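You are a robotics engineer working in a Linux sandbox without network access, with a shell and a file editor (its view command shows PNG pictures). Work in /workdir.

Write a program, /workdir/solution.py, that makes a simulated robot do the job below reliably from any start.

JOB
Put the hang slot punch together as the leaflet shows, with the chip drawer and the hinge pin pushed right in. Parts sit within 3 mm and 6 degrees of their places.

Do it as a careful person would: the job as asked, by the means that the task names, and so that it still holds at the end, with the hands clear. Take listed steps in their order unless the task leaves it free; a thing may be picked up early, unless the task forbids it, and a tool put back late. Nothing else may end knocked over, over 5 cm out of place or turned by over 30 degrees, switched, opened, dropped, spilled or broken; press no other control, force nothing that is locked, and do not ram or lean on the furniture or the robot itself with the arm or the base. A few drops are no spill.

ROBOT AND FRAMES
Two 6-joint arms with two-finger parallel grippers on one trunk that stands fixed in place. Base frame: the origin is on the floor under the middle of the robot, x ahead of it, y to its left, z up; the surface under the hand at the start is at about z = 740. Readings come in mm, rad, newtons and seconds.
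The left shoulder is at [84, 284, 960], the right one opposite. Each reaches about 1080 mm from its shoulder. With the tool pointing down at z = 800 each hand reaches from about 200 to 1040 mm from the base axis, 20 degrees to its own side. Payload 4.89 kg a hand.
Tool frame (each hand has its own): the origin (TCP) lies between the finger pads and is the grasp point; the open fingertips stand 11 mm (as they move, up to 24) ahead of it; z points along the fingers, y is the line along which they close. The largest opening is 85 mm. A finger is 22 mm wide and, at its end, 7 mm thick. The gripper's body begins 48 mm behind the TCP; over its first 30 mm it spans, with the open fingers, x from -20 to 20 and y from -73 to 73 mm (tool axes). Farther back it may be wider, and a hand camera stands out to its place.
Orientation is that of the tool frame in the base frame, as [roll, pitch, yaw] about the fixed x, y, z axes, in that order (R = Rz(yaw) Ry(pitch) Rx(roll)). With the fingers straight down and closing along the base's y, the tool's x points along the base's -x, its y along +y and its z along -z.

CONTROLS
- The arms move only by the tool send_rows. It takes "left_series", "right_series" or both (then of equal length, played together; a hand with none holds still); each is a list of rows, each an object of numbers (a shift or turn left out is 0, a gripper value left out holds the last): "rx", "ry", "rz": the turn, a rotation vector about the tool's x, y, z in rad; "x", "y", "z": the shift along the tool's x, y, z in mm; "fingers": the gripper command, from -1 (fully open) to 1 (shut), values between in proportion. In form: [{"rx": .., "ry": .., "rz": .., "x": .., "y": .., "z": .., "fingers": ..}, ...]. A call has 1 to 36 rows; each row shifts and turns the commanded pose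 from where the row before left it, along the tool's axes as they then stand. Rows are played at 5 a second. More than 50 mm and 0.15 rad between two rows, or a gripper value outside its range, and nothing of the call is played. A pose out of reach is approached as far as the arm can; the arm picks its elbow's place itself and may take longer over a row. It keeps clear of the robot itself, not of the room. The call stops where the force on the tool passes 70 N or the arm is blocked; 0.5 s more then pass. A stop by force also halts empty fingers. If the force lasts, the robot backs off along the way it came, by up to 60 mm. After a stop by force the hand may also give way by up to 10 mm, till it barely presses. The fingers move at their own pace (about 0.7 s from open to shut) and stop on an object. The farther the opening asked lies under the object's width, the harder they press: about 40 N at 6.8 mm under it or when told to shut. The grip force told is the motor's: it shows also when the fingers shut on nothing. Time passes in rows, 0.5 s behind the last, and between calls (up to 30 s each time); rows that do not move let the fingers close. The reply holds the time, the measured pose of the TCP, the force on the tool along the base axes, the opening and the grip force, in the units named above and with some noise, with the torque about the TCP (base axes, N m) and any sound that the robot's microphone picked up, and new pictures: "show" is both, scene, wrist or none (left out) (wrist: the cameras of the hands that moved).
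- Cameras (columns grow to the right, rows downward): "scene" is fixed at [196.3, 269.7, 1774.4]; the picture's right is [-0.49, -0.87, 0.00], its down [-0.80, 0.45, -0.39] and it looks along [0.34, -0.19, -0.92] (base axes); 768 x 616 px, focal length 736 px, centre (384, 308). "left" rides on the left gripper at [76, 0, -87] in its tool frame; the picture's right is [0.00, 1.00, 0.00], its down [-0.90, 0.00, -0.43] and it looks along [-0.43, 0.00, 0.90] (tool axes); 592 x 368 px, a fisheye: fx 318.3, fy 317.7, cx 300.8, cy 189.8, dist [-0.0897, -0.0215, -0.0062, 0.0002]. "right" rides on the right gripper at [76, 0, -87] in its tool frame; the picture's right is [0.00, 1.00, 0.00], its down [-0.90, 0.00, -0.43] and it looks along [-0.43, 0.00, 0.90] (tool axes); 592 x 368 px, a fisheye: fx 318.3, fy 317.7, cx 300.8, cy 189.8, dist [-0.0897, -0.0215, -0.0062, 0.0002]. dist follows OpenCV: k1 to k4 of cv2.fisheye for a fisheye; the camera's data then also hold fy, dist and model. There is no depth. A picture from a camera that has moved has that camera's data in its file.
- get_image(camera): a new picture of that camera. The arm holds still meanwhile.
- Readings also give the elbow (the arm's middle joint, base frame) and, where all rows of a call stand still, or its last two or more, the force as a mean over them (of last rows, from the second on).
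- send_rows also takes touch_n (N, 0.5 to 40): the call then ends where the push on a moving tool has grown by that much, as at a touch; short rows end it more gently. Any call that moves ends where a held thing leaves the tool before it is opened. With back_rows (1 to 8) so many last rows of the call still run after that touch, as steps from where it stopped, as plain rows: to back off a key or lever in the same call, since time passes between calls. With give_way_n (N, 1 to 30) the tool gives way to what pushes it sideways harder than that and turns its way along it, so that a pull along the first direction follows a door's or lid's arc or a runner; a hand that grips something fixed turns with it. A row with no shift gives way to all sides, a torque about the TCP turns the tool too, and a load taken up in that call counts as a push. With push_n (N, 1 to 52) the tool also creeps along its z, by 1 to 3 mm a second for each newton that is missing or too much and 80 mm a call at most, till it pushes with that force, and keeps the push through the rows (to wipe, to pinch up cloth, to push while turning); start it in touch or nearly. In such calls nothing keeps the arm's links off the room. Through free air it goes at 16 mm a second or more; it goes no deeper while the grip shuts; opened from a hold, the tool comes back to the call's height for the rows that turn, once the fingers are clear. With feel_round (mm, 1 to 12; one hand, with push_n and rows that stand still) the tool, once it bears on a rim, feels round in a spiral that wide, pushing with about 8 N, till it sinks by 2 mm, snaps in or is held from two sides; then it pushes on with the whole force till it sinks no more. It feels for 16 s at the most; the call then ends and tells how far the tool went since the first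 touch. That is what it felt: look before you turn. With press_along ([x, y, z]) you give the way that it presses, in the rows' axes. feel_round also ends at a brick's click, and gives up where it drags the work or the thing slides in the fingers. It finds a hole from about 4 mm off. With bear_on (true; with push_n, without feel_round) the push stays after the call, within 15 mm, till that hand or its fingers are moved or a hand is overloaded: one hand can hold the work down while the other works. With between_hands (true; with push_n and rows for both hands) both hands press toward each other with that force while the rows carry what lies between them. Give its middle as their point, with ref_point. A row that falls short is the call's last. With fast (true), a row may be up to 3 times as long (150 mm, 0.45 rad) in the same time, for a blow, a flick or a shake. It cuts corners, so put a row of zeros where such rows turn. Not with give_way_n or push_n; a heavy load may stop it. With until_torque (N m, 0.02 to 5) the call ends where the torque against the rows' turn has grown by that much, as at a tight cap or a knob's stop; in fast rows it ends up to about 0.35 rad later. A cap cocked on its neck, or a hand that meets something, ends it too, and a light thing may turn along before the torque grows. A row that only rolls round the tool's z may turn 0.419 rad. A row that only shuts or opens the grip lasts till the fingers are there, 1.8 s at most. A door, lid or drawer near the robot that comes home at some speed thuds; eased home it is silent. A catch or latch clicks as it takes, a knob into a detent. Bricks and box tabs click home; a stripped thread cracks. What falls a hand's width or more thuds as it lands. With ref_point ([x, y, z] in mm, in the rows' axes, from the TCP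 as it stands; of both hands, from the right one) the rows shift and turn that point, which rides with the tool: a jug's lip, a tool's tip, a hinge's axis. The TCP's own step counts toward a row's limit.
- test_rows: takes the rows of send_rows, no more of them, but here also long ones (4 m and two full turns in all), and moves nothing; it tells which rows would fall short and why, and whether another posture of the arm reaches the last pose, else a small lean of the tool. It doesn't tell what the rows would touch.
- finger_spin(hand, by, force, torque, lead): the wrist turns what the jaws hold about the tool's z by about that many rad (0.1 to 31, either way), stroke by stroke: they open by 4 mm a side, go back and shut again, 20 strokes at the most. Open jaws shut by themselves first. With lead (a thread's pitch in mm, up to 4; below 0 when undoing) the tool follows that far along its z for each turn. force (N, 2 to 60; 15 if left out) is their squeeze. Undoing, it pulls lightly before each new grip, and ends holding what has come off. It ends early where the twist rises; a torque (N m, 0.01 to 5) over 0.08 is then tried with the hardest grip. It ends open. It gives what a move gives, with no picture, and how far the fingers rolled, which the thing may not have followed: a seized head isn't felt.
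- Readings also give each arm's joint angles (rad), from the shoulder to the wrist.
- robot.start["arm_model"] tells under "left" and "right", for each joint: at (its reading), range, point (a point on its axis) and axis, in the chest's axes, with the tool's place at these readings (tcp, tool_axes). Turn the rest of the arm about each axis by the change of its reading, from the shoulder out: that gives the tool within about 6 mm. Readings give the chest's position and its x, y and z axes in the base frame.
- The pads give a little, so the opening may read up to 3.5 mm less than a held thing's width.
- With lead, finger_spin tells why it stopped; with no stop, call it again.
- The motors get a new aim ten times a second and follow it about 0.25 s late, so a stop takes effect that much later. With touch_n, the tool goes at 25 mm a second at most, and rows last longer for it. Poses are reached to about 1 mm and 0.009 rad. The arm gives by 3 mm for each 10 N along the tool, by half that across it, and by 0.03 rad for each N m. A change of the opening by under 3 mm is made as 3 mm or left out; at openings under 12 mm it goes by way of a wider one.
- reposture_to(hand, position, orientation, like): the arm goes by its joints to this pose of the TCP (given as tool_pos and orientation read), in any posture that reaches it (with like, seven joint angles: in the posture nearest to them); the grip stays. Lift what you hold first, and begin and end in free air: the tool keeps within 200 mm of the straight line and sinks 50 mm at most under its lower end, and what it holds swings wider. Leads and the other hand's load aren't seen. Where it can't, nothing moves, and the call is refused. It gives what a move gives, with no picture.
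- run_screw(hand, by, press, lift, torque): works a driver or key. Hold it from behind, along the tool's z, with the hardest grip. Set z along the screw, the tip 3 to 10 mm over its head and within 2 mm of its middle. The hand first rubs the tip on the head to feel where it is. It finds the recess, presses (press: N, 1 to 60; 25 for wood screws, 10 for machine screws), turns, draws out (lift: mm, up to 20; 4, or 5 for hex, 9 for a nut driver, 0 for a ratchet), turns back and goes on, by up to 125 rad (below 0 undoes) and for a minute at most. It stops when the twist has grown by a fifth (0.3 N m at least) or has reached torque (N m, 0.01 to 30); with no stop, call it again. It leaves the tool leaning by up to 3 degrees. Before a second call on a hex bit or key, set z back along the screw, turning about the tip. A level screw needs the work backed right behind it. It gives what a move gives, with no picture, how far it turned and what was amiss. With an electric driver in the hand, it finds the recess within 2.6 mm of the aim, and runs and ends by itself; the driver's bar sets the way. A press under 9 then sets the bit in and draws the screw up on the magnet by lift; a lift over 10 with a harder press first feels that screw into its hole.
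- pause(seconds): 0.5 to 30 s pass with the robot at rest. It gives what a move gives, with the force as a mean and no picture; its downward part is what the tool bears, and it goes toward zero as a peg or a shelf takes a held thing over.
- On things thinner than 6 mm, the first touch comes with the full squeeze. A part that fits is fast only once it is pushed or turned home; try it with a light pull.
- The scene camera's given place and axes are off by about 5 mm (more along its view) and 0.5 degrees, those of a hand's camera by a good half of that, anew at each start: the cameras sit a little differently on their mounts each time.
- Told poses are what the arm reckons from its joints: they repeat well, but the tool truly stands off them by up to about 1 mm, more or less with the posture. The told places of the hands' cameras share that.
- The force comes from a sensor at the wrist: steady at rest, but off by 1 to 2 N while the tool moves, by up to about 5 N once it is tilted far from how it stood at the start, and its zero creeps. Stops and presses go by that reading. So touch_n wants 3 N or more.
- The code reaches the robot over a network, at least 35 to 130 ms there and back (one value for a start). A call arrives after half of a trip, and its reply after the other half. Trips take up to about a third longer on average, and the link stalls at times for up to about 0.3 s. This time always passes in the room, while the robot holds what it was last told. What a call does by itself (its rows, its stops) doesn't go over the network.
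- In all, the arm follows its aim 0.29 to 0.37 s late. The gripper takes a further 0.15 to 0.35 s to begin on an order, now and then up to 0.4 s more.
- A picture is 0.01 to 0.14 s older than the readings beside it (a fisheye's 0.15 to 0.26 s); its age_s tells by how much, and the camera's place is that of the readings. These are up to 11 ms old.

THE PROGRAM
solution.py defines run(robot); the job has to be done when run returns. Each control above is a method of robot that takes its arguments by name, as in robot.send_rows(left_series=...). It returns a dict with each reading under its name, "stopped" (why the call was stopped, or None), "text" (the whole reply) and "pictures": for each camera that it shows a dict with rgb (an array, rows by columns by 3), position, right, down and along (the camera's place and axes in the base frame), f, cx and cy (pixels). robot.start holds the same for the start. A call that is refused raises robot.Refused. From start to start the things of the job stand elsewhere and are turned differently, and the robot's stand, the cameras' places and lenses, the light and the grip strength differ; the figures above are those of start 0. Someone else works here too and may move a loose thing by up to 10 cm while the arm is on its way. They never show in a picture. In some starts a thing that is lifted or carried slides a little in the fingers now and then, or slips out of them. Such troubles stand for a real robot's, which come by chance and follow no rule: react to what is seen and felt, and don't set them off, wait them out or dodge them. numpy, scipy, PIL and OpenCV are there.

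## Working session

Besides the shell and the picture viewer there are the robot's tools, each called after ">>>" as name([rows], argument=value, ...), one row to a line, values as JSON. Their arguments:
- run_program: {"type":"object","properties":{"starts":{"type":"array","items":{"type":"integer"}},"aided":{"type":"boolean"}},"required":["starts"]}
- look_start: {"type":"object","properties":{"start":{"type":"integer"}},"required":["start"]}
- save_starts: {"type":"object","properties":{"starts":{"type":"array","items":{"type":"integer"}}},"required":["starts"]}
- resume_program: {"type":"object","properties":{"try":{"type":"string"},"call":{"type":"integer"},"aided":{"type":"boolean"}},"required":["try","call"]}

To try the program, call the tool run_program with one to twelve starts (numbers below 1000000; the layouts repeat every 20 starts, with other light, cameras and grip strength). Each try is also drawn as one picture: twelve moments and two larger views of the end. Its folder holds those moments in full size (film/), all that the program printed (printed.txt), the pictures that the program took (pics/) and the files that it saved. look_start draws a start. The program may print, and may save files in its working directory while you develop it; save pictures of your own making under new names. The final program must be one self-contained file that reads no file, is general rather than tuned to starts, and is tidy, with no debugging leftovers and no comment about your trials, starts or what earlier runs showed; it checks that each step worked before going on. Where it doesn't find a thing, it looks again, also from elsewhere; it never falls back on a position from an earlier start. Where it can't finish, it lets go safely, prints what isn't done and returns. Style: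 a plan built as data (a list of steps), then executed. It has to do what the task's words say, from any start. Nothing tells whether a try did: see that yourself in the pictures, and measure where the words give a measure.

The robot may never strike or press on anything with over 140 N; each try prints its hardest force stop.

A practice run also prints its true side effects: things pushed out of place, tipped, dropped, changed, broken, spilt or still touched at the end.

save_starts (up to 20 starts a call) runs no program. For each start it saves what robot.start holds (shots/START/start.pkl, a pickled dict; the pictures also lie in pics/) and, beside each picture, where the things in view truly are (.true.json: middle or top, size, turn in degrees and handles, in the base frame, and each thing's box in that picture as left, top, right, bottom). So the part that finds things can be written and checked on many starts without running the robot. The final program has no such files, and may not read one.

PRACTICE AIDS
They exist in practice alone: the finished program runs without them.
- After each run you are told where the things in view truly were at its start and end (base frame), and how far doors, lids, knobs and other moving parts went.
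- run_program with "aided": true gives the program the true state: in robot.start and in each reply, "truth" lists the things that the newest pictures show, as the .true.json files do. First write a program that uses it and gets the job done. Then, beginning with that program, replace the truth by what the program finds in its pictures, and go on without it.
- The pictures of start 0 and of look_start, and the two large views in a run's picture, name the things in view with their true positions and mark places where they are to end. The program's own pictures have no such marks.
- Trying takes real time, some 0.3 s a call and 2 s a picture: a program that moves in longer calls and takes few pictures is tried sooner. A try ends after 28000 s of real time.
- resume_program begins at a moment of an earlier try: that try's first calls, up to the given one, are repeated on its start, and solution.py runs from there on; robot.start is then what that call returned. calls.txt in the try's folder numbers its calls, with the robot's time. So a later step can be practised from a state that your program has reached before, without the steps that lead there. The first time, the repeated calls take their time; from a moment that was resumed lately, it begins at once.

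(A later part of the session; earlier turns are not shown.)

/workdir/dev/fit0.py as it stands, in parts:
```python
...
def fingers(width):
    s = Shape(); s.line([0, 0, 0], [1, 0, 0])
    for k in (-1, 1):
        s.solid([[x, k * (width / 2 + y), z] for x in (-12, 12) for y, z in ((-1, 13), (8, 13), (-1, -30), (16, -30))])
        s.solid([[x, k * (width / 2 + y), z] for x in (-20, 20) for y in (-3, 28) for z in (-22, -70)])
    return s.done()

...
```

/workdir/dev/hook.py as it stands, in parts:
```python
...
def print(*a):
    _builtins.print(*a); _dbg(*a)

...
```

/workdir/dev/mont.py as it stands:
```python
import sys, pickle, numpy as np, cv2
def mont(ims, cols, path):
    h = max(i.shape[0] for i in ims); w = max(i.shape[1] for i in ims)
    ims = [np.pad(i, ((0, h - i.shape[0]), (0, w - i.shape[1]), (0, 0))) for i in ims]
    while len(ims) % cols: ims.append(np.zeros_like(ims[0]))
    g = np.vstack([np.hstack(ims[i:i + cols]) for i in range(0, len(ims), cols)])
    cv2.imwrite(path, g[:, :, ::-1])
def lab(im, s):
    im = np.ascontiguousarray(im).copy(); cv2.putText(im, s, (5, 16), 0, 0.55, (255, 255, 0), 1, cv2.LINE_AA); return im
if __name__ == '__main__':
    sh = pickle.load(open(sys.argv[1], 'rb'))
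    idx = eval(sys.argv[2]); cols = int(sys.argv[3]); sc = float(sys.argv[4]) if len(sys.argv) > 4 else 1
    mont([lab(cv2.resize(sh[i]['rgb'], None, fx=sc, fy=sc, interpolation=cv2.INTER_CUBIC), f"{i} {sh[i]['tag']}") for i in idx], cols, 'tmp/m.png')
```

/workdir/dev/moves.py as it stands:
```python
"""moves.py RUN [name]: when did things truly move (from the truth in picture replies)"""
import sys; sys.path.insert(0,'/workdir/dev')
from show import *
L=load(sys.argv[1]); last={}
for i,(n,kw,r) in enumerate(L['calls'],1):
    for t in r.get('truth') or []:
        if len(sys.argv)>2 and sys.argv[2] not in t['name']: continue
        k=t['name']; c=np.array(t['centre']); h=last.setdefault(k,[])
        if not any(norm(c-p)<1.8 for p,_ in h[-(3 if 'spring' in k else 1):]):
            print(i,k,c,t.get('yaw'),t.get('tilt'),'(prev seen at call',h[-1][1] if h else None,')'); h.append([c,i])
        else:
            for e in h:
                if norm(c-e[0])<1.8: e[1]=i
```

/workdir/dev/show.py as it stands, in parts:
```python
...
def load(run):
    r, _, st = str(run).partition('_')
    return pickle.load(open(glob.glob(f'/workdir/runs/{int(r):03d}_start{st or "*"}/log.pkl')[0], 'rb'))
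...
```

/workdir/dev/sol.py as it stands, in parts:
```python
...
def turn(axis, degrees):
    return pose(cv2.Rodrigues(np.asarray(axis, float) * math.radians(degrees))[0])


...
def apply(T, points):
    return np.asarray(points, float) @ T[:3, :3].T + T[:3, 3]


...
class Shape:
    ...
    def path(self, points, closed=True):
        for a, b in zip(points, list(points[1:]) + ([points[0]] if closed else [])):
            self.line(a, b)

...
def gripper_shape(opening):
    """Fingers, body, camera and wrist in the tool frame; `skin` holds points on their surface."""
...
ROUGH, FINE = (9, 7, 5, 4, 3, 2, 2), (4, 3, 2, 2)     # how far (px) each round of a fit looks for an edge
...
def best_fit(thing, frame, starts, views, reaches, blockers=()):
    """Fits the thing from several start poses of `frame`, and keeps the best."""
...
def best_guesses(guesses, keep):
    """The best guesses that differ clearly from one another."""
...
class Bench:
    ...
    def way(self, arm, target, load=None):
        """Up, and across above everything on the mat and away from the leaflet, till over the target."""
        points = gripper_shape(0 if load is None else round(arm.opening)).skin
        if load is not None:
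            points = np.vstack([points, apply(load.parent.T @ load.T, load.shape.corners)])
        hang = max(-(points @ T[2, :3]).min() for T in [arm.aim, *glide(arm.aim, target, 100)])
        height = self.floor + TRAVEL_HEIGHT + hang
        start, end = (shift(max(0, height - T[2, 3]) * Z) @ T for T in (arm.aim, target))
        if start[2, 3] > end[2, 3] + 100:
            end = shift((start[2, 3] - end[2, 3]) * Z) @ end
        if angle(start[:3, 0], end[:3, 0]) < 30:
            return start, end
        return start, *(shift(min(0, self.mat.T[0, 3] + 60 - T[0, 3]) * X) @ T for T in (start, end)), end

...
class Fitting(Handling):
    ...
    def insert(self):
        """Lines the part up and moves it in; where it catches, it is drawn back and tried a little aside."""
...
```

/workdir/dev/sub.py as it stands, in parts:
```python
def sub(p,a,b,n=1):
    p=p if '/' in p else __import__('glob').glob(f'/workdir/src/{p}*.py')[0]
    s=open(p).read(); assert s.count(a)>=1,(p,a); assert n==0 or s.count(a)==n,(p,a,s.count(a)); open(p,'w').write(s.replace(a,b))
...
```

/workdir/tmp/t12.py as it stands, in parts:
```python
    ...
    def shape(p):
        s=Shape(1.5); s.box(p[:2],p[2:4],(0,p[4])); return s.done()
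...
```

```bash
cd /workdir; cat src/p7_search.py
```

```text
# ------------------------------------------------------------------------------ finding parts

CELL = 2.0              # of the maps in which parts stand out from mat and table
ROUGH_SLACK = (20, 20, 0.7, 0.04, 0.04, 0.3)
WIRE_SPARKLE = 0.03     # bare wire sparkles at least this much
SURE_FIT = 0.5          # a close look that scores this much has found the part
HEAD_START = 0.17       # for a part in the body, which hides much of it
CLOSE_YAWS = ((-50, 50), (-75, 15), (-15, 75))
SWEEPS = (              # wide views of each half of the table: x and y on the mat, the hand's yaw and lean
    ((-90, 30, 0, 15), (0, 60, 90, 15), (0, 230, 90, 15), (0, 400, 90, 15)),
    ((-60, 90, 0, 15), (80, 110, 0, 5), (80, 350, 0, 5), (-70, 370, 0, 15)))


class Search:
    """Looks for one part in given views, among the things that are known."""

    def __init__(self, bench, part, views):
        self.bench, self.part, self.views = bench, part, views
        self.known = bench.known(but=part)
        self.fixed = [bench.room] + [thing for thing in self.known if thing not in bench.loose()]

    @cached_property
    def novelties(self):
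        return [view.novelty(self.known) for view in self.views]

    def proposals(self, spot, spread):
        """Poses near the spot: on the mat or the table, or on what stands there."""
        bench, shape, floors = self.bench, self.part.shape, set()
        for thing in (bench.room, *self.known):
            for corners in (apply(thing.world, solid) for solid in thing.shape.solids):
                if norm(spot[:2] - spot[:2].clip(corners.min(0)[:2], corners.max(0)[:2])) < 0.7 * shape.radius:
                    floors.add(round(corners[:, 2].max()))
        deep_on_mat = (abs(apply(inv(bench.mat.T), spot)[:2]) < MAT_HALF - 0.5 * shape.radius).all()
        floors = [z for z in floors if bench.floor - (3 if deep_on_mat else 9) < z < bench.floor + TRAVEL_HEIGHT]
        guesses = [guess for z in floors for guess in
                   propose(shape, self.part.stances, self.views, self.novelties, np.r_[spot[:2], z], spread)]
        return [replace(guess, score=guess.score * self.plausible(guess.T, 4))
                for guess in sorted(guesses, key=lambda g: -g.score)[:90]]

    def plausible(self, T, tolerance):
        """1 if the part rests on something at pose T; less the more it floats, or sinks into something."""
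        shape = self.part.shape
        points = apply(T, np.vstack([shape.points[::3], shape.corners]))
        floats = min(thing.distances(points).min() for thing in (self.bench.room, *self.known))
        sinks = max(max(-thing.distances(points).min(), (shape.cores - thing.distances(apply(T, shape.middles))).max())
                    for thing in self.fixed)
        return max(0.3, 1 - 0.12 * max(0, floats - tolerance, sinks - tolerance))

    @cached_property
    def sparkles(self):
        return [view.sparkle(self.bench.upstanding(but=self.part)) for view in self.views]

    def rating(self):
        """How well all the views bear out the part where a fit has just left it."""
        part = self.part
        score = (part.score + part.scores.min()) / 2 / part.kind.clarity
        if part.kind.sparkle:
            least = min(cv2.mean(sparkle, cv2.erode(view.silhouette([part]), np.ones((2, 2), np.uint8)))[0]
                        for view, sparkle in zip(self.views, self.sparkles))
            score *= min(1, least / part.kind.sparkle)
        return score

    def fitted(self, guess, slack, scatter=0):
        """The guess after a fit, which leaves the part at that pose. With `scatter`, poses round it are tried too."""
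        part, slack = self.part, np.minimum(self.part.kind.slack, slack)
        for view in self.views:
            view.shake.T = view.shake.prior
        part.lay(guess.T, slack)
        if scatter:
            spans = np.minimum(slack, scatter * np.array([*[0.3 * part.shape.radius] * 2, 9, 0.15, 0.15, 0.1]))
            refit(part, part.parent, spans, self.views, self.known)
        else:
            fit([part], self.views, (7, 5) + FINE if part.shape.radius > 20 else FINE, self.known)
        return Guess(self.rating() * self.plausible(part.world, 2) - 0.03 * guess.unusual, part.world, guess.unusual)

    def best_of(self, guesses, slack, rounds):
        """Fits the guesses, searches round the best few in rounds (how many, how widely), and keeps the very best."""
        guesses = [self.fitted(guess, slack) for guess in guesses]
        for keep, scatter in rounds:
            guesses += [self.fitted(guess, slack, scatter)
                        for guess in best_guesses(guesses, keep) if guess.score > 0.5 * GOOD_FIT]
        return self.fitted(best_guesses(guesses, 1)[0], slack)

    def glint(self, spot, spread):
        """The middle of the patch near the spot that sparkles from all sides."""
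        grid, total = lattice(spot, (spread, spread), 1), 1
        for view, sparkle in zip(self.views, self.sparkles):
            total *= view.sample(blur(np.minimum(sparkle, self.part.kind.sparkle), 7), view.project(grid))
        return grid[peaks(total, 1, -1, 1)[0]]

    def near(self, spot, spread, hints=()):
        """Leaves the part at the pose near the spot that fits best."""
        count = len(self.part.stances)
        guesses = best_guesses(self.proposals(spot, spread), 4 + count) + [Guess(0, T) for T in hints]
        if self.part.kind.tint is None:
            guesses += self.proposals(self.glint(spot, spread), 1)
        best = self.best_of(guesses, np.inf, ((2 + count // 3, 1), (3, 0.35)))
        middle = self.part.centre
        end_for_end = replace(best, T=placed(turn(Z, 180), middle, middle) @ best.T)
        return self.best_of([best, end_for_end], np.inf, ((2, 0.35),))

    def on_track(self, places):
        """Leaves the part where it fits best at these places of its way into the body."""
        part, body, guesses = self.part, self.bench.body, []
        frames = free_frames([body], self.views)
        fresh = [frame.T for frame in frames]
        for T, play in places:
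            for frame, was in zip(frames, fresh):
                frame.T = was
            part.put(T, play, body)
            score = fit([part, body], self.views, (5,) + FINE, self.known)
            guesses.append((score - 0.06 * (T is not part.track[0][0]), part.T, [frame.T for frame in frames]))
        score, T, poses = max(guesses, key=lambda guess: guess[0])
        print('  track', part.name, np.round([g[0] for g in guesses], 2), to_twist(inv(part.track[0][0]) @ T).round(3))  # debug
        for frame, best in zip(frames, poses):
            frame.T = best
        part.put(T, None, body)
        return Guess(score, part.world)


class Survey:
    """Wide views of the table, in which the parts that are not known stand out."""

    def __init__(self, bench, views):
        self.bench, self.views, self.known = bench, views, bench.known()
        self.grid = lattice(apply(bench.mat.T, (0, 0, 0)), (188, 590), CELL)

    @cached_property
    def charts(self):
        beyond = (abs(apply(inv(self.bench.mat.T), self.grid)[..., :2]) - MAT_HALF).max(-1)
        return [Chart(view, self.grid, (beyond < -4, beyond > 7), self.known) for view in self.views]

    def guesses(self, part):
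        """Poses that the part may have, the best first. Places where it was looked for in vain count less."""
        found = self.patches(part) if part.kind.tint else self.glints(part)
        for guess in found:
            guess.score *= 0.7 ** sum(norm((apply(guess.T, part.shape.centre) - spot)[:2]) < 12 for spot in part.not_at)
        return best_guesses(found, 5)

    def glints(self, part):
        """Where something sparkles from every side."""
        total, count = 0, 0
        for view in self.views:
            pixels = view.project(self.grid + part.shape.centre)
            seen = view.inside(pixels, 0.8) & (view.sample(view.covered(self.known), pixels) == 0)
            total += seen * np.log(view.sample(blur(view.sparkle(self.bench.upstanding()), 2), pixels).clip(1e-4))
            count += seen
        sparkle = (count > 0) * np.exp(total / np.maximum(count, 1))
        return [Guess(GOOD_FIT * sparkle[place] / WIRE_SPARKLE, shift(self.grid[place]))
                for place in peaks(sparkle, 8, WIRE_SPARKLE / 2, part.shape.radius)]

    def patches(self, part):
        """Where something of the part's size and tint stands out, with the part fitted to it."""
        kind, radius, grid, found = part.kind, part.shape.radius, self.grid, []
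        seen = sum(chart.seen for chart in self.charts)
        share = sum(chart.odd * np.exp(-((chart.tint - kind.tint) ** 2).sum(2) / 0.07 ** 2)
                    * (chart.busy if kind.slight else 1) for chart in self.charts) / np.maximum(seen, 1)
        sigma, spread = (2.2, radius + 2) if kind.slight else (radius / CELL / 2.3, 10 + 0.35 * radius)
        blobs = blobness(np.float32(share), sigma)
        for place in peaks(blobs, 8 if kind.slight else 4, 0.2 * blobs.max() + 0.002, 2.5 * sigma):
            spot = grid[place]
            views = sorted(self.views, key=lambda view: angle(spot - view.world[:3, 3], view.world[:3, 2]))
            search = Search(self.bench, part, [view for view in views if view.shows(spot)][:2] or views[:1])
            guesses = best_guesses(search.proposals(spot, spread), 5)
            guess = search.best_of(guesses, ROUGH_SLACK, () if kind.slight else ((2, 1),))
            inner = np.vstack([(solid + 2 * solid.mean(0)) / 3 for solid in part.shape.solids])
            i, j = np.round((apply(guess.T, inner) - grid[0, 0])[:, :2] / CELL).astype(int).T
            under = j.clip(0, len(grid) - 1), i.clip(0, len(grid[0]) - 1)
            cover = share[under].sum() / max(1, (seen[under] > 0).sum())
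            print('      ', part.name, spot.round(), round(float(blobs[place]), 3), apply(guess.T, part.shape.centre).round(), round(guess.score, 2), 'cover', round(float(cover), 2))  # debug
            found.append(replace(guess, score=guess.score * min(1, 0.5 + 1.5 * cover)))
        part.put(None)
        return found


class Finder:
    """Takes the cameras round to find things: roughly in wide views, then exactly in close ones."""

    def __init__(self, bench):
        self.bench = bench

    # ---- mat and body

    @staticmethod
    def overview(picture, height):
        """The scene camera's picture laid out on a level grid of 4 mm: the grid, and the logs of its colours."""
        view, grid = View(picture, Frame(LEVEL)), lattice((500, 50, height), (400, 700), 4)
        pixels = view.project(grid)
        return grid, *np.moveaxis(np.log(view.sample(view.soft, pixels).clip(0) + 8), -1, 0) * view.inside(pixels)

    def place_mat(self, picture):
        """Places the mat roughly: it is a cool oblong on the warm table."""
        grid, red, _, blue = self.overview(picture, self.bench.floor)
        usual_warmth = np.percentile((red - blue)[red > 0], (15, 85))
        warmth = np.float32((red > 0) * ((red - blue).clip(*usual_warmth) - usual_warmth.mean()))
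        size = np.int32(MAT_HALF / 2) + 1
        inner, outer = (cv2.boxFilter(warmth, -1, tuple(s.tolist()), normalize=False) for s in (size, size + 10))
        contrast = (outer - inner) / ((size + 10).prod() - size.prod()) - inner / size.prod()
        margin = np.s_[size[1] // 2:-size[1] // 2, size[0] // 2:-size[0] // 2]
        self.bench.mat.T = shift(grid[margin][peaks(contrast[margin], 1, -np.inf, 1)[0]])

    def scene(self):
        """A picture from above, with both arms drawn back."""
        for arm in self.bench.arms:
            self.bench.park(arm)
        return self.bench.robot.get_image(camera='scene')['pictures']['scene']

    def find_body(self):
        """Looks for the body from above, where it is the green thing on the mat, and then more closely."""
        bench, body = self.bench, self.bench.body
        grid, red, green, blue = self.overview(self.scene(), bench.floor + 30)
        on_mat = (abs(grid - bench.mat.T[:3, 3])[..., :2] < MAT_HALF).all(-1)
        greenness = np.minimum(*(green - other - np.median((green - other)[on_mat]) for other in (red, blue)))
        spot = grid[peaks(blur(np.float32(on_mat * greenness.clip(0, 0.25) ** 2), 8), 1, -1, 1)[0]] - 30 * Z
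        for arm, yaw in ((bench.left, 0), (bench.right, 45), (bench.left, -45)):
            bench.level_body(shift(spot))
            bench.park(bench.other(arm))
            view = bench.look(arm, spot, yaw, 10, 290)
            guesses = propose(body.shape, body.stances, [view], [view.novelty(())], spot, 80)
            body.slack = (20, 20, 8, 0.02, 0.02, 0.3)
            score = best_fit(body, body, [guess.T for guess in best_guesses(guesses, 6)], [view], ROUGH)
            bench.level_body(body.T)
            print('body', spot, to_twist(body.T).round(3), round(score, 2))  # debug
            if score > GOOD_FIT:
                bench.body_known = True
                return
        raise Trouble('the body is not to be seen')

    def fit_mat(self, views):
        """Fits the mat where it is thought to be, or else round the body, which stands on it."""
        bench, mat = self.bench, self.bench.mat
        was, mat.slack = mat.T, (20, 20, 0.3, 0.001, 0.001, 0.02)
        for mat.prior, span in ((was, 30), (shift(bench.body.T[:3, 3]), 60)):
            refit(mat, mat, (span, span, 0, 0, 0, 0.01), views, bench.known())
            print('mat', to_twist(mat.T).round(3), mat.scores.round(2), round(mat.score, 2))  # debug
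            if mat.score > 0.75 * GOOD_FIT:
                return
        mat.T = was
        raise Trouble('the mat is not to be made out')

    # ---- loose parts

    def survey(self, sweep):
        """Looks over the whole table and finds the loose parts anew; gives the views."""
        bench, views = self.bench, []
        for arm in bench.arms[::-1]:
            bench.park(bench.other(arm))
            views += [bench.look(arm, apply(bench.mat.T, (x, arm.side * y, 0)), -arm.side * yaw, lean, 310)
                      for x, y, yaw, lean in sweep]
        self.fit_mat(views)
        self.assign([part for part in bench.parts if not part.fitted], views)
        return views

    def assign(self, parts, views):
        """Gives each part the place that suits it best, the large parts first and the clearest first."""
        for part in parts:
            part.put(None)
        for kinds in ((DRAWER, DIE, GUIDE, HEAD, LEVER), (PIN,), (SPRING,)):
            survey, group = Survey(self.bench, views), [part for part in parts if part.kind in kinds]
            guesses = {kind: survey.guesses(part) for kind, part in {part.kind: part for part in group}.items()}
            pairs = [(guess, part) for part in group for guess in guesses[part.kind]]
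            for guess, part in sorted(pairs, key=lambda pair: -pair[0].score):
                print('   ', part.name, apply(guess.T, part.shape.centre).round(), round(guess.score, 2), 'taken' if self.taken(part, guess.T) else '') if guess.score > 0.3 else 0  # debug
                if part.T is None and guess.score > 0.75 * GOOD_FIT and not self.taken(part, guess.T):
                    part.lay(guess.T)

    def taken(self, part, T):
        """Whether another loose part lies where this one would at pose T."""
        return any(other.distances(apply(T, part.shape.middles)).min() < 3 for other in self.bench.loose(but=part)
                   if part.kind.slight or not other.kind.slight)

    def likely(self, part, views):
        """Where the part seems to be in wide views: scores and spots, the best first."""
        part.put(None)
        guesses = Survey(self.bench, views).guesses(part)
        print('   likely', [(apply(g.T, part.shape.centre).round().tolist(), round(float(g.score), 2)) for g in guesses])  # debug
        return [(guess.score, apply(guess.T, part.shape.centre)) for guess in guesses
                if guess.score > 0.5 * GOOD_FIT and not self.taken(part, guess.T)]

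    def spots(self, part):
        """Where to look for the part: where it was, round about there, and then wherever it seems to be."""
        bench = self.bench
        if part.T is not None:
            part.last_seen = part.centre
            yield part.last_seen
        if part.last_seen is not None:
            spot = np.r_[part.last_seen[:2], bench.floor]
            arm = bench.nearer(spot)
            bench.park(bench.other(arm))
            likely = self.likely(part, [bench.look(arm, spot, yaw, 10, 310) for yaw in (45, -45)])[:3]
            yield from (place for score, place in likely if score > GOOD_FIT)
            if bench.body.distances([spot + 10 * Z])[0] < 50:
                yield apply(bench.body.T @ part.track[0][0], part.shape.centre)
            yield from (place for score, place in likely[:2] if score < GOOD_FIT)
        part.stances = part.kind.stances
        for sweep in SWEEPS[::-1]:
            yield from (place for _, place in self.likely(part, self.survey(sweep))[:3])
            yield from apply(bench.body.T, [(-32, 0, 25), (45, 0, 55), (5, 35, 25), (5, -35, 25)])

    def locate(self, part, arm=None):
        """Finds the part's exact pose; gives the arm that looked and its views."""
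        bench = self.bench
        for count, spot in enumerate(self.spots(part)):
            looker = arm or bench.nearer(spot)
            bench.park(bench.other(looker))
            views = []
            for yaw in CLOSE_YAWS[part.looks % len(CLOSE_YAWS)]:
                views.append(bench.look(looker, spot, yaw, -5, 180, past=[bench.body], unlike=views))
            part.looks += 1
            score = self.best_pose(part, views, spot)
            print('found', part.name, part.centre.round(1), part.world[2, :3].round(3), round(heading(part.world)), part.scores.round(2), round(score, 2))  # debug
            if score > max(GOOD_FIT, SURE_FIT - 0.015 * count) and not self.taken(part, part.world):
                self.check_neighbours(part, views)
                return looker, views
            part.put(None)
            part.not_at.append(spot)
        raise Trouble(f'the {part.name} is not to be seen')

    def best_pose(self, part, views, spot):
        """Leaves the part at the pose near the spot that fits best, and gives its score."""
        body, search = self.bench.body, Search(self.bench, part, views)
        places = [(T, play) for T, play in part.track if norm(apply(body.T @ T, part.shape.centre) - spot) < 45]
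        entered = Guess(-1, LEVEL)
        if places:
            part.put(None)
            self.bench.track_body(views)
            entered = search.on_track(places)
        free = search.near(spot, 22)
        if entered.score + HEAD_START > free.score:
            part.lay(entered.T, (1, 1, 1, 0.01, 0.01, 0.01))
        return max(entered.score + HEAD_START, free.score)

    def check_neighbours(self, part, views):
        """Makes sure of the loose parts that lie where the fingers may want to go."""
        shakes = [view.shake.T for view in views]
        for other in self.bench.loose(but=part):
            was, spot = other.world, other.centre
            if part.distances(apply(was, other.shape.points)).min() < 35 and all(view.shows(spot) for view in views):
                score = Search(self.bench, other, views).near(spot, 12, [was]).score
                print('   neighbour', other.name, spot.round(1), other.centre.round(1), round(score, 2))  # debug
                if score < 0.7 * GOOD_FIT:
                    other.lose(spot)
                elif score < 1.2 * GOOD_FIT or self.taken(other, other.world):
                    other.lay(was)
        for view, shake in zip(views, shakes):
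            view.shake.T = shake
```

```bash
cd /workdir; for s in 163 166 168 170; do echo "--- $s"; cat runs/020_start$s/printed.txt; done; grep -n -B8 -A14 "fingers missed" runs/020_start168/debug.txt | cut -c1-200; python3 dev/moves.py 20_168 spring | head
```

```text
--- 163
guide block: the left arm was stopped: stopped in row 9 (left hand): the held thing left the tool; the commanded pose is now the measured one
hinge pin: the right arm was stopped: stopped in row 2 (right hand): the held thing left the tool; the commanded pose is now the measured one
The punch is put together.
cpu 114 pictures 109
--- 166
guide block: the left arm was stopped: stopped in row 9 (left hand): the held thing left the tool; the commanded pose is now the measured one
guide block: the left arm was stopped: stopped in row 5 (left hand): the held thing left the tool; the commanded pose is now the measured one
hinge pin: the right arm was stopped: stopped in row 7 (right hand): the held thing left the tool; the commanded pose is now the measured one
The punch is put together.
cpu 100 pictures 101
--- 168
return spring: the fingers missed the return spring
The punch is put together.
cpu 52 pictures 92
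--- 170
return spring: the return spring has moved
return spring: the left arm was stopped: stopped in row 17 (left hand): the held thing left the tool; the commanded pose is now the measured one
The punch is put together.
cpu 57 pictures 95
80-[160]   gap -0.6 force [-0.8  0.7  4.7] [ 0.2 -0.7  1.1] free
81-[164]   track guide block [0.72 0.54 0.29 0.11 0.11 0.11] [ 0.265 -0.231 -0.283  0.004 -0.007 -0.003]
82-[164]   inspect guide block 0.72 [0.22 0.1 ] [-0.283  0.351  0.009] [0.76 0.61] [472.574 -13.936 745.898   0.002  -0.002   0.   ]
83-[164] == return spring
84-[171] found return spring [371.5   3.3 753.6] [ 0. -0.  1.] -171 [0.68 0.58] 0.84
85-[172]    grasp cost 0.0
86-[174] pick left [371.6   3.4 774.5] [ 0. -0.  0.] -9 (0, 0, 9) 31.6 moved [ 0.2  0.  -0. ] [0.68 0.58 0.63]
87-[180] grip 0.0 28.5 [ 0.4 -0.4  0.2] [-0.211  0.     0.1    0.    -0.007  0.   ]
88:[180] return spring: the fingers missed the return spring
89-[182] == clearing the left hand
90-[183] == clearing the right hand
91-[183] == return spring
92-[189] found return spring [359.2  -9.4 751.8] [-1.  0.  0.] 1 [0.42 0.35] 0.1
93-[195]    likely [([409.0, 44.0, 753.0], 0.72), ([455.0, 172.0, 753.0], 0.42), ([455.0, 134.0, 753.0], 0.41), ([587.0, 126.0, 753.0], 0.31)]
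94-[201] found return spring [407.3  46.2 753. ] [0. 0. 1.] -16 [0.81 0.55] 0.85
95-[204]    grasp cost 2.0
96-[206] pick left [407.1  46.  774. ] [-0. -0.  0.] -33 (0, 0, 9) 31.6 moved [-0.2 -0.2  0.1] [0.81 0.54 0.71]
97-[212] grip 10.8 35.1 [-0.2 -0.3  0.7] [-0.297 -0.     0.544  0.    -0.007 -0.   ]
98-[218]   measure [0.81 0.54 0.71] slip [0. 0. 0. 0. 0. 0.] body [0.76 0.6 ] [472.744 -14.084 745.994   0.002  -0.002  -0.001]
99-[221]   off [ 1.032 -1.05  -6.776 -0.006 -0.001  0.005] left [-0.129 -0.297 -0.516  0.006  0.001 -0.005]
100-[222]   gap 19.1 force [ 0.2 -0.2  0.9] [ 0.2 -0.6  0.9] free
101-[223]   gap -1.3 force [-0.8 -0.3  3.1] [ 0.5 -0.7  0.9] free
102-[227]   track return spring [0.52 0.33 0.27 0.22 0.22 0.18] [ 0.547 -0.612 -0.267 -0.027 -0.062 -0.007]
1 return spring [264. 157. 754.] 43.0 0 (prev seen at call None )
1 return spring [372.   3. 754.] 100.0 0 (prev seen at call 1 )
175 return spring [407.  46. 754.] 123.0 0 (prev seen at call 174 )
213 return spring [475. -31. 838.] 157.0 0 (prev seen at call 212 )
214 return spring [264. 157. 754.] 43.0 0 (prev seen at call 213 )
214 return spring [475. -30. 823.] 157.0 0 (prev seen at call 214 )
219 return spring [475. -31. 816.] 157.0 0 (prev seen at call 218 )
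222 return spring [476. -32. 808.] 157.0 0 (prev seen at call 221 )
223 return spring [264. 157. 754.] 43.0 0 (prev seen at call 222 )
223 return spring [476. -32. 788.] 157.0 0 (prev seen at call 223 )
```

```bash
cd /workdir; cat src/p3_vision.py
```

```text
# ------------------------------------------------------------------------------------ vision

class Frame:
    """A pose under an optional parent. A fit may adjust it within `slack` (3 mm, 3 rad values)."""

    def __init__(self, T, slack=None, parent=None, shape=None):
        self.T, self.prior, self.slack, self.parent, self.shape = T, T, slack, parent, shape

    @property
    def world(self):
        return self.parent.world @ self.T if self.parent else self.T

    @property
    def centre(self):
        return apply(self.world, self.shape.centre)

    def chain(self):
        return [self] + (self.parent.chain() if self.parent else [])

    def distances(self, points):
        return self.shape.distances(apply(inv(self.world), points))

    def hides(self, points, eye, shrink):
        back = inv(self.world)
        return self.shape.hides(apply(back, points), apply(back, eye), shrink)


ARM_SLACK = (0.5, 0.5, 0.5, 0.0015, 0.0015, 0.0015)


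class View:
    """One picture with its camera. `mount` corrects the told camera pose, `shake` the arm's."""

    def __init__(self, picture, mount, grippers=()):
        axes = np.array([picture['right'], picture['down'], picture['along']], float).T
        self.told = pose(Rotation.from_matrix(axes).as_matrix(), picture['position'])
        self.mount, self.shake, self.grippers = mount, Frame(np.eye(4), ARM_SLACK), list(grippers)
        self.focal = np.array([picture['f'], picture.get('fy', picture['f'])])
        self.middle, self.bend = np.array([picture['cx'], picture['cy']]), picture.get('dist')
        self.rgb = np.ascontiguousarray(picture['rgb'], np.uint8)
        self.size = np.array(self.rgb.shape[1::-1])
        self.soft = blur(np.sqrt(self.rgb.astype(np.float32) * 255), 0.6)
        centre = self.soft[60:-60, 120:-120]
        self.grain = max(1.2, float(np.median(norm(centre[:, 2:] - centre[:, :-2], axis=2))) / 2)

    @property
    def world(self):
        return self.told @ self.mount.T @ self.shake.T

    def project(self, points):
        back = inv(self.world)
        x, y, z = np.tensordot(back[:3, :3], points, (1, -1)) + back[:3, 3].reshape((3,) + (1,) * (np.ndim(points) - 1))
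        if self.bend is None:
            scale = 1 / np.maximum(z, 1e-3)
        else:
            r = np.sqrt(x * x + y * y) + 1e-9
            theta = np.minimum(np.arctan2(r, z), 1.3)
            (k1, k2, k3, k4), t = self.bend, theta * theta
            scale = theta / r * (1 + t * (k1 + t * (k2 + t * (k3 + t * k4))))
        return np.stack([x * scale * self.focal[0] + self.middle[0], y * scale * self.focal[1] + self.middle[1]], -1)

    def inside(self, pixels, field=0.9):
        u, v = pixels[..., 0], pixels[..., 1]
        ok = (u > 4) & (v > 4) & (u < self.size[0] - 5) & (v < self.size[1] - 5)
        return ok & ((u - self.middle[0]) ** 2 + (v - self.middle[1]) ** 2 < (field * self.focal[0]) ** 2)

    def sample(self, image, pixels):
        pixels = pixels.astype(np.float32)
        return cv2.remap(image, pixels[..., 0], pixels[..., 1], cv2.INTER_CUBIC, borderMode=cv2.BORDER_REPLICATE)

    @cached_property
    def field(self):
        return edge_field(self.soft, self.grain)

    def match(self, points, ahead):
        """How well the picture's edges run from each point toward the point just ahead of it."""
        pixels = self.project(points)
        dx, dy = np.moveaxis(self.project(ahead) - pixels, -1, 0)
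        cos, sin = np.moveaxis(self.sample(self.field, pixels), -1, 0)
        return self.inside(pixels) * (cos * (dy * dy - dx * dx) - 2 * sin * dx * dy) / (dx * dx + dy * dy + 1e-12)

    def visible(self, shape, T, blockers=()):
        """The edge samples of a shape at pose T that this camera sees: points and tangents in the world."""
        eye = self.world[:3, 3]
        points, tangents = shape.outline(T, eye)
        rays, keep = (points - eye) / norm(points - eye, axis=1)[:, None], self.inside(self.project(points))
        for other in blockers:
            if norm(cross(other.centre - eye, rays), axis=1).min(initial=np.inf) < other.shape.radius:
                keep[keep] = ~other.hides(points[keep], eye, -1.0 if other in self.grippers else 0.25)
        return points[keep], tangents[keep]

    def silhouette(self, things):
        mask, eye = np.zeros(self.rgb.shape[:2], np.uint8), self.world
        for corners in (apply(thing.world, solid) for thing in things for solid in thing.shape.solids):
            if (apply(inv(eye), corners)[:, 2] > 20).all():
                cv2.fillConvexPoly(mask, cv2.convexHull(np.int32(np.round(self.project(corners)))), 1)
        return mask

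    def covered(self, things=()):
        """A mask of the pixels that show the grippers or these things."""
        return cv2.dilate(self.silhouette([*things, *self.grippers]), np.ones((5, 5), np.uint8))

    def sparkle(self, things):
        """For each pixel, how much fine contrast there is in every direction at once, off these things' edges."""
        grey = np.log(self.soft + 8).mean(2)
        free = cv2.erode(np.float32(self.novelty(things) > 0.9), np.ones((3, 3), np.uint8))
        gx, gy = (free * cv2.Sobel(grey, cv2.CV_32F, *d) / 8 for d in ((1, 0), (0, 1)))
        xx, yy, xy = (blur(product, 1.6) for product in (gx * gx, gy * gy, gx * gy))
        return np.sqrt(np.maximum((xx + yy) / 2 - np.hypot((xx - yy) / 2, xy), 0))

    def shows(self, point):
        pixel = self.project(point)
        return self.inside(pixel) and not self.covered()[int(pixel[1]), int(pixel[0])]

    def novelty(self, things):
        """For each pixel, how much an edge there counts: not at all on the grippers, little on these things' edges."""
        weights = np.ones(self.rgb.shape[:2], np.float32)
        for thing in things:
            points, tangents = self.visible(thing.shape, thing.world, [t for t in things if t is not thing])
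            ends = np.stack([points + k * thing.shape.gap * tangents for k in (-0.6, 0.6)], 1)
            cv2.polylines(weights, np.int32(np.round(self.project(ends))), False, 0.35, 4)
        return weights * (1 - self.covered())

    def edges(self, points, tangents, reach):
        """Looks across each sample for an edge: its normal, distance (px) and weight."""
        pixels = self.project(points)
        along = self.project(points + 0.1 * tangents) - pixels
        along /= norm(along, axis=1)[:, None]
        normals = along[:, ::-1] * (-1, 1)
        steps = np.arange(-reach - 1.5, reach + 1.6, 0.5)
        across = pixels[:, None] + steps[:, None] * normals[:, None]
        profile = sum(self.sample(self.soft, across + k * along[:, None]) for k in (-1, 0, 1)) / 3
        slope, steps = norm(profile[:, 4:] - profile[:, :-4], axis=2) / 2, steps[3:-3]
        before, here, after = slope[:, :-2], slope[:, 1:-1], slope[:, 2:]
        peak = (here >= before) & (here > after) & (here > 1.5 * self.grain)
        best = np.arange(len(points)), (peak * np.sqrt(here) * np.exp(-1.4 * (steps / reach) ** 2)).argmax(1)
        a, b, c = before[best], here[best], after[best]
        offset = steps[best[1]] + 0.25 * (a - c) / np.minimum(a - 2 * b + c, -1e-6)
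        return normals, offset * peak[best], np.minimum(b / (4 * self.grain + 4), 1) * peak[best]


ROUGH, FINE = (9, 7, 5, 4, 3, 2, 2), (4, 3, 2, 2)     # how far (px) each round of a fit looks for an edge
FEWEST = 40                                             # edge samples; seeing fewer counts against a fit


def free_frames(things, views):
    frames = [f for t in things for f in t.chain()] + [f for v in views for f in (v.mount, v.shake)]
    return [f for f in dict.fromkeys(frames) if f.slack is not None]


def fit(things, views, reaches=ROUGH, blockers=()):
    """Adjusts every frame with slack till the things' edges lie on the pictures' edges.

    Leaves in each thing's `score` the share of its visible edges that were found in place,
    and in `scores` that share view by view."""
    free = {f: 6 * i for i, f in enumerate(free_frames(things, views))}
    firmness = np.concatenate([np.array(f.slack, float) ** -2 for f in free])
    for reach in reaches:
        H = np.diag(firmness)
        pull = -firmness * np.concatenate([to_twist(inv(f.prior) @ f.T) for f in free])
        for thing in things:
            found, seen = np.zeros((2, len(views)))
            for k, view in enumerate(views):
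                others = [t for t in dict.fromkeys((*things, *blockers, *view.grippers)) if t is not thing]
                points, tangents = view.visible(thing.shape, thing.world, others)
                if not len(points):
                    continue
                normals, offsets, weights = view.edges(points, tangents, reach)
                found[k], seen[k] = weights @ np.exp(-offsets ** 2), len(points)
                pixels = view.project(points + 0.01 * np.array([0 * X, X, Y, Z])[:, None])
                gain = ((pixels[1:] - pixels[0]) * normals).sum(2).T / 0.01
                links = [(f, f.world, 1) for f in thing.chain()]
                links += [(view.mount, view.told @ view.mount.T, -1), (view.shake, view.world, -1)]
                J = np.zeros((len(points), len(pull)))
                for frame, T, sign in links:
                    if frame in free:
                        g = sign * gain @ T[:3, :3]
                        J[:, free[frame]:free[frame] + 6] = np.c_[g, cross(apply(inv(T), points), g)]
                weights = weights / (1 + (offsets / max(0.6, reach / 3)) ** 2) ** 2
                H += J.T @ (J * weights[:, None])
                pull += J.T @ (weights * offsets)
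            thing.score, thing.scores = found.sum() / max(seen.sum(), FEWEST), found / np.maximum(seen, FEWEST)
        step = np.linalg.solve(H, pull)
        for frame, i in free.items():
            frame.T = frame.T @ from_twist(step[i:i + 6])
    return things[0].score


def best_fit(thing, frame, starts, views, reaches, blockers=()):
    """Fits the thing from several start poses of `frame`, and keeps the best."""
    frames, results = free_frames([thing], views), []
    fresh = [f.T for f in frames]
    for start in starts:
        for f, T in zip(frames, fresh):
            f.T = T
        frame.T = frame.prior = start
        results.append((fit([thing], views, reaches, blockers), thing.scores, start, [f.T for f in frames]))
    thing.score, thing.scores, frame.prior, poses = max(results, key=lambda r: r[0])
    for f, T in zip(frames, poses):
        f.T = T
    return thing.score


def refit(thing, frame, spans, views, blockers=(), keep=3):
    """Fits a thing that may have moved: first searches `frame` over `spans` (3 mm, 3 rad values) for good starts."""
    frame.T = frame.prior
    before, spans, random = frame.world, np.array(spans, float), np.random.default_rng(0)
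    samples = []
    for view in views:
        others = [b for b in (*blockers, *view.grippers) if b is not thing]
        points, tangents = view.visible(thing.shape, thing.world, others)
        if len(points):
            every = 1 + len(points) // 110
            samples.append((view, [apply(inv(before), p[::every]) for p in (points, points + 0.1 * tangents)]))
    twists = random.uniform(-1, 1, (1200, 6)) * spans
    for jitter in (0.2, 0.1, 0.05, 0):
        turns, total = Rotation.from_rotvec(twists[:, 3:]).as_matrix().transpose(0, 2, 1), np.zeros(len(twists))
        for view, pair in samples:
            total += view.match(*(apply(before, p @ turns + twists[:, None, :3]) for p in pair)).sum(1)
        elite = twists[np.argsort(-total)[:50]]
        twists = np.repeat(elite, 10, 0) + random.normal(0, jitter, (500, 6)) * spans
    starts, lever = [np.zeros(6)], np.r_[1, 1, 1, [thing.shape.radius] * 3]
    for twist in elite:
        if len(starts) <= keep and all(norm((twist - other) * lever) > min(2.5, lever[3] / 12) for other in starts):
            starts.append(twist)
    return best_fit(thing, frame, [frame.prior @ from_twist(twist) for twist in starts], views, (5,) + FINE, blockers)


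def lattice(centre, half, cell):
    """A level grid of points round `centre`; rows run along y, columns along x."""
    xs, ys = (np.arange(-int(h / cell), int(h / cell) + 1) * cell for h in half)
    return centre + np.stack([*np.meshgrid(xs, ys), np.zeros((len(ys), len(xs)))], -1)


def edge_field(image, grain):
    """An image's edges, as the cosine and sine of twice the direction across them."""
    image = cv2.medianBlur(image, 3)
    gx, gy = (cv2.Sobel(image, cv2.CV_32F, *d) / 8 for d in ((1, 0), (0, 1)))
    field = np.stack([(gx * gx - gy * gy).sum(2), 2 * (gx * gy).sum(2)], -1)
    field /= ((gx * gx + gy * gy).sum(2) + (3 * grain + 2) ** 2)[..., None]
    return blur(field, 1.5)


@dataclass(eq=False)
class Guess:
    score: float
    T: np.ndarray
    unusual: bool = False


def propose(shape, stances, views, novelties, spot, spread):
    """Poses within `spread` of a spot on the ground, each with how well its outline matches the views."""
    cell = float(np.clip(shape.radius / 28, 0.7, 2.0))
    n, centre, windows, guesses = int(spread / cell), spot + 12 * Z, [], []
    grid = lattice(centre, [1.3 * shape.radius + spread + 12] * 2, cell)
    for view, novelty in zip(views, novelties):
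        pixels = view.project(grid)
        field = edge_field(view.sample(view.soft, pixels), view.grain)
        field *= (view.inside(pixels) * view.sample(novelty, pixels))[..., None]
        windows.append(np.lib.stride_tricks.sliding_window_view(field, (2 * n + 1,) * 2, (0, 1)))
    for stance in stances:
        for yaw in stance.yaws:
            T = placed(turn(Z, yaw) @ stance.pose, shape.centre, centre)
            T[2, 3] += spot[2] - apply(T, shape.corners)[:, 2].min()
            total, count = 0, 0
            for view, window in zip(views, windows):
                eye = view.world[:3, 3]
                points, tangents = shape.outline(T, eye)
                a, b = ((eye + (p - eye) * ((centre[2] - eye[2]) / (p[:, 2:] - eye[2])))[::2, :2]
                        for p in (points, points + tangents))
                twice = 2 * np.arctan2(*(b - a).T[::-1])
                i, j = np.clip(np.round((a - grid[0, 0, :2]) / cell).astype(int) - n, 0, len(window) - 1).T
                total = total - np.tensordot(np.c_[np.cos(twice), np.sin(twice)].astype(np.float32), window[j, i], 2)
                count += len(a)
            j, i = np.unravel_index(total.argmax(), total.shape)
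            guesses.append(Guess(total.max() / count, shift(((i - n) * cell, (j - n) * cell, 0)) @ T, stance.unusual))
    return guesses


def best_guesses(guesses, keep):
    """The best guesses that differ clearly from one another."""
    best = []
    for guess in sorted(guesses, key=lambda g: -g.score):
        if len(best) < keep and all(apart(other.T, guess.T, 30) > 13 for other in best):
            best.append(guess)
    return best


def blur(image, sigma):
    return cv2.GaussianBlur(image, (0, 0), sigma)


class Chart:
    """One view laid out on a grid over the table. For each point: whether it is `seen`, how `odd` it is against
    the even colour of its zone, how `busy` it is, and its `tint` (red and blue over green) against the first zone."""

    def __init__(self, view, grid, zones, things):
        pixels = view.project(grid)
        self.seen = view.inside(pixels, 0.8) & (view.sample(view.covered(things), pixels) == 0)
        self.seen &= (self.seen & zones[0]).sum() > 200
        sharp = np.log(view.sample(view.soft, pixels).clip(0) + 8)
        image, rest, grounds = cv2.medianBlur(sharp, 3), np.zeros_like(sharp), []
        for zone in (self.seen & zone for zone in zones):
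            if zone.sum() > 200:
                grounds.append(np.median(image[zone], 0))
                shade, even = image - grounds[-1], 0
                for sigma, tolerance in ((25, 0.34), (12, 0.17), (8, 0.1)):
                    plain = (zone & (norm(shade - even, axis=2) < tolerance)).astype(np.float32)
                    even = blur(shade * plain[..., None], sigma) / (blur(plain, sigma)[..., None] + 1e-3)
                rest[zone] = (shade - even)[zone]
        grey, image = rest.mean(2), image - (grounds[0] if grounds else 0)
        self.odd = np.clip(np.hypot(grey / 0.08, norm(rest - grey[..., None], axis=2) / 0.035) - 0.6, 0, 1)
        self.busy = np.clip(blur((sharp - blur(sharp, 1.2)).mean(2) ** 2, 1.2) ** 0.5 / 0.04 - 0.5, 0, 1)
        self.tint = image[..., ::2] - image[..., 1:2]


def blobness(image, sigma):
    """How much each place is a round blob of about this size, rather than a strip or an edge."""
    xx, yy, xy = (cv2.Sobel(blur(image, sigma), cv2.CV_32F, *d) / 4 for d in ((2, 0), (0, 2), (1, 1)))
    return -sigma ** 2 * ((xx + yy) / 2 + np.hypot((xx - yy) / 2, xy))


def peaks(image, count, least, spacing):
    """The rows and columns of an image's highest places, at least `spacing` apart."""
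    image, found = image.astype(np.float32), []
    while len(found) < count and image.max() > least:
        found.append(np.unravel_index(image.argmax(), image.shape))
        cv2.circle(image, (int(found[-1][1]), int(found[-1][0])), round(spacing), -1e9, -1)
    return found
```

```bash
cd /workdir; python3 - <<'E'
import glob,re
import numpy as np
for f in sorted(glob.glob('runs/01[3-9]*/debug.txt')+glob.glob('runs/02*/debug.txt')):
    name=''
    for l in open(f):
        m=re.search(r'== (.*)',l)
        if m: name=m.group(1)
        m=re.search(r'measure .* slip \[([^\]]*)\]',l)
        if m:
            v=np.array(m.group(1).split(),float)
            if abs(v[4])>0.07 or np.hypot(v[0],v[2])>4: print(f[5:17],name,l.split()[0],v.round(2))
E
```

```text
013_start84/ slot punch lever [254] [ 1.11  0.25 -2.17  0.   -0.31 -0.01]
013_start84/ slot punch lever [272] [-1.26  0.22  2.96 -0.   -0.24 -0.  ]
013_start84/ slot punch lever [277] [ 1.23  0.34 -6.88 -0.   -0.15 -0.  ]
015_start113 guide block [173] [ 0.15  0.42  6.04  0.    0.07 -0.  ]
015_start117 chip drawer [78] [ 1.31  0.96 -0.76  0.   -0.08  0.  ]
015_start119 slot punch lever [380] [ 1.82 -0.5   6.38 -0.   -0.08  0.  ]
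016_start127 slot punch lever [285] [ 1.76 -1.12  5.17 -0.   -0.06 -0.  ]
016_start129 guide block [160] [ 0.11  0.04  5.2   0.    0.05 -0.  ]
017_start134 slot punch lever [348] [-1.58  0.35  7.58 -0.   -0.05  0.  ]
017_start134 hinge pin [412] [ 3.    0.37 -0.02  0.01 -0.27 -0.02]
017_start135 slot punch lever [340] [-0.53 -0.56  4.64  0.   -0.04 -0.  ]
017_start137 slot punch lever [297] [ 0.12 -1.44  4.96  0.    0.06  0.  ]
017_start143 punch head [279] [ 0.68 -0.31  6.1   0.   -0.04  0.  ]
019_start136 slot punch lever [300] [ 4.77 -1.34 -0.5  -0.01 -0.01  0.  ]
019_start150 slot punch lever [397] [-0.94  0.19  6.04  0.   -0.07  0.  ]
020_start163 guide block [242] [-0.66 -0.04  4.18  0.    0.06 -0.  ]
020_start167 chip drawer [77] [ 0.27 -0.88  1.2  -0.   -0.1  -0.  ]
020_start171 chip drawer [91] [ 3.89  0.94 -2.56  0.    0.    0.  ]
```

```bash
cd /workdir; cat dev/sub.py; python3 - <<'E'
import sys; sys.path.insert(0,'dev')
from sub import *
sub('p6','''        """Up, and across above everything on the mat and away from the leaflet, till over the target."""
        points = gripper_shape(0 if load is None else round(arm.opening)).skin
        if load is not None:
            points = np.vstack([points, apply(load.parent.T @ load.T, load.shape.corners)])
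''','''        """Up, and across above everything on the mat and away from the leaflet, till over the target.

        A load is carried high enough to clear them even if it tips in the fingers."""
        points = gripper_shape(0 if load is None else round(arm.opening)).skin
        if load is not None:
            tipped = (load.parent.T @ turn(Y, tip) @ load.T for tip in (-18, 0, 18))
            points = np.vstack([points, *(apply(T, load.shape.corners) for T in tipped)])
''')
sub('p7','''            score = best_fit(body, body, [guess.T for guess in best_guesses(guesses, 6)], [view], ROUGH)
''','''            starts = [guess.T for guess in best_guesses(guesses, 6)]
            score = best_fit(body, body, starts, [view], ROUGH, [part for part in bench.parts if part.fitted])
''')
E
cat dev/show.py | head -60; grep -n "body \[" runs/01[6-9]*/debug.txt runs/020*/debug.txt | grep -v measure | grep -v mount | awk '{print $NF}' | sort -n | head -20 | tr '\n' ' '
```

```text
def sub(p,a,b,n=1):
    p=p if '/' in p else __import__('glob').glob(f'/workdir/src/{p}*.py')[0]
    s=open(p).read(); assert s.count(a)>=1,(p,a); assert n==0 or s.count(a)==n,(p,a,s.count(a)); open(p,'w').write(s.replace(a,b))
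def between(p,a,b,new):
    p=__import__('glob').glob(f'/workdir/src/{p}*.py')[0]
    s=open(p).read(); i=s.index(a); j=s.index(b,i) if b else len(s); open(p,'w').write(s[:i]+new+s[j:])
"""show.py RUN 'fit indices or name' [cols] : overlays of logged fits"""
import sys, pickle, glob; sys.path.insert(0, '/workdir/dev')
from sol import *
from mont import mont, lab
np.set_printoptions(suppress=True, linewidth=200)
KINDS = {k.name: k for k in (BODY, DRAWER, DIE, GUIDE, SPRING, HEAD, LEVER, PIN)}
SH = {n: k.shape for n, k in KINDS.items()}; SH['mat'] = mat_shape()
def load(run):
    r, _, st = str(run).partition('_')
    return pickle.load(open(glob.glob(f'/workdir/runs/{int(r):03d}_start{st or "*"}/log.pkl')[0], 'rb'))
def getview(L, i, world=None):
    d = L['views'][i]; p = dict(d['picture']); p['rgb'] = cv2.imdecode(p['rgb'], 1)
    v = View(p, Frame(d['mount']), [Frame(T, shape=gripper_shape(o)) for T, o in d['grippers']])
    if world is not None: v.mount.T = inv(v.told) @ world
    return v
def overlay(v, things, blockers=(), size=(560, 420), whole=False, label='', first_only=False, gam=0.65):
    P = []
    for t in things:
        pts, tan = v.visible(t.shape, t.world, [o for o in (*things, *blockers, *v.grippers) if o is not t])
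        if len(pts):
            n, off, w = v.edges(pts, tan, 2); P.append(np.c_[v.project(pts), off, w])
    box = (P[0] if first_only else np.vstack(P))[:, :2] if P else None
    if whole or not P: lo, hi = np.zeros(2, int), v.size
    else: lo, hi = np.maximum(box.min(0) - 20, 0).astype(int), np.minimum(box.max(0) + 20, v.size).astype(int)
    im = v.rgb[lo[1]:hi[1], lo[0]:hi[0]]; sc = min(size[0] / im.shape[1], size[1] / im.shape[0])
    im = (255 * (cv2.resize(im, None, fx=sc, fy=sc, interpolation=cv2.INTER_CUBIC) / 255.) ** gam).astype(np.uint8)
    for x, y, off, w in (np.vstack(P) if P else []):
        c = (0, 0, 255) if w == 0 else ((0, 255, 0) if abs(off) < 0.7 else (255, 0, 0))
        cv2.circle(im, tuple(int(round(a * 8)) for a in (np.array([x, y]) - lo + 0.5) * sc - 0.5), 6, c, -1, cv2.LINE_AA, 3)
    return lab(im, label)
def fit_images(L, k, **kw):
    f = L['fits'][k]
    things = [Frame(T, shape=SH[n]) for n, T, _, _ in f['things']]; bl = [Frame(T, shape=SH[n]) for n, T in f['blockers']]
    return [overlay(getview(L, i, W), things, bl, label=f"f{k} v{i} " + ' '.join(f"{t[0].split()[-1]} {t[3]:.2f}" for t in f['things']), **kw) for i, W in f['views']]
if __name__ == '__main__':
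    L = load(sys.argv[1])
    if len(sys.argv) == 2:
        last = None
        for k, f in enumerate(L['fits']):
            key = ([i for i, _ in f['views']], [t[0].split()[-1] for t in f['things']])
            if key != last: print(f"\nf{k}", *key, 'call', L['views'][key[0][0]]['call'], end=' ')
            print('/'.join(f'{t[3]:.2f}' for t in f['things']), end=' '); last = key
        print()
    else:
        ims = []
        for a in sys.argv[2].split(','):
            ims += [overlay(getview(L, int(a[1:])), [], label=a, size=(592, 420))] if a[0] == 'v' else fit_images(L, int(a), whole='w' in sys.argv[4:], first_only='f' in sys.argv[4:])
        mont(ims, int(sys.argv[3]) if len(sys.argv) > 3 else 3, '/workdir/tmp/m.png')
0.22 0.36 0.38 0.4 0.41 0.64 0.66 0.71 0.72 0.73 0.73 0.75 0.75 0.75 0.75 0.76 0.76 0.76 0.77 0.77 
```

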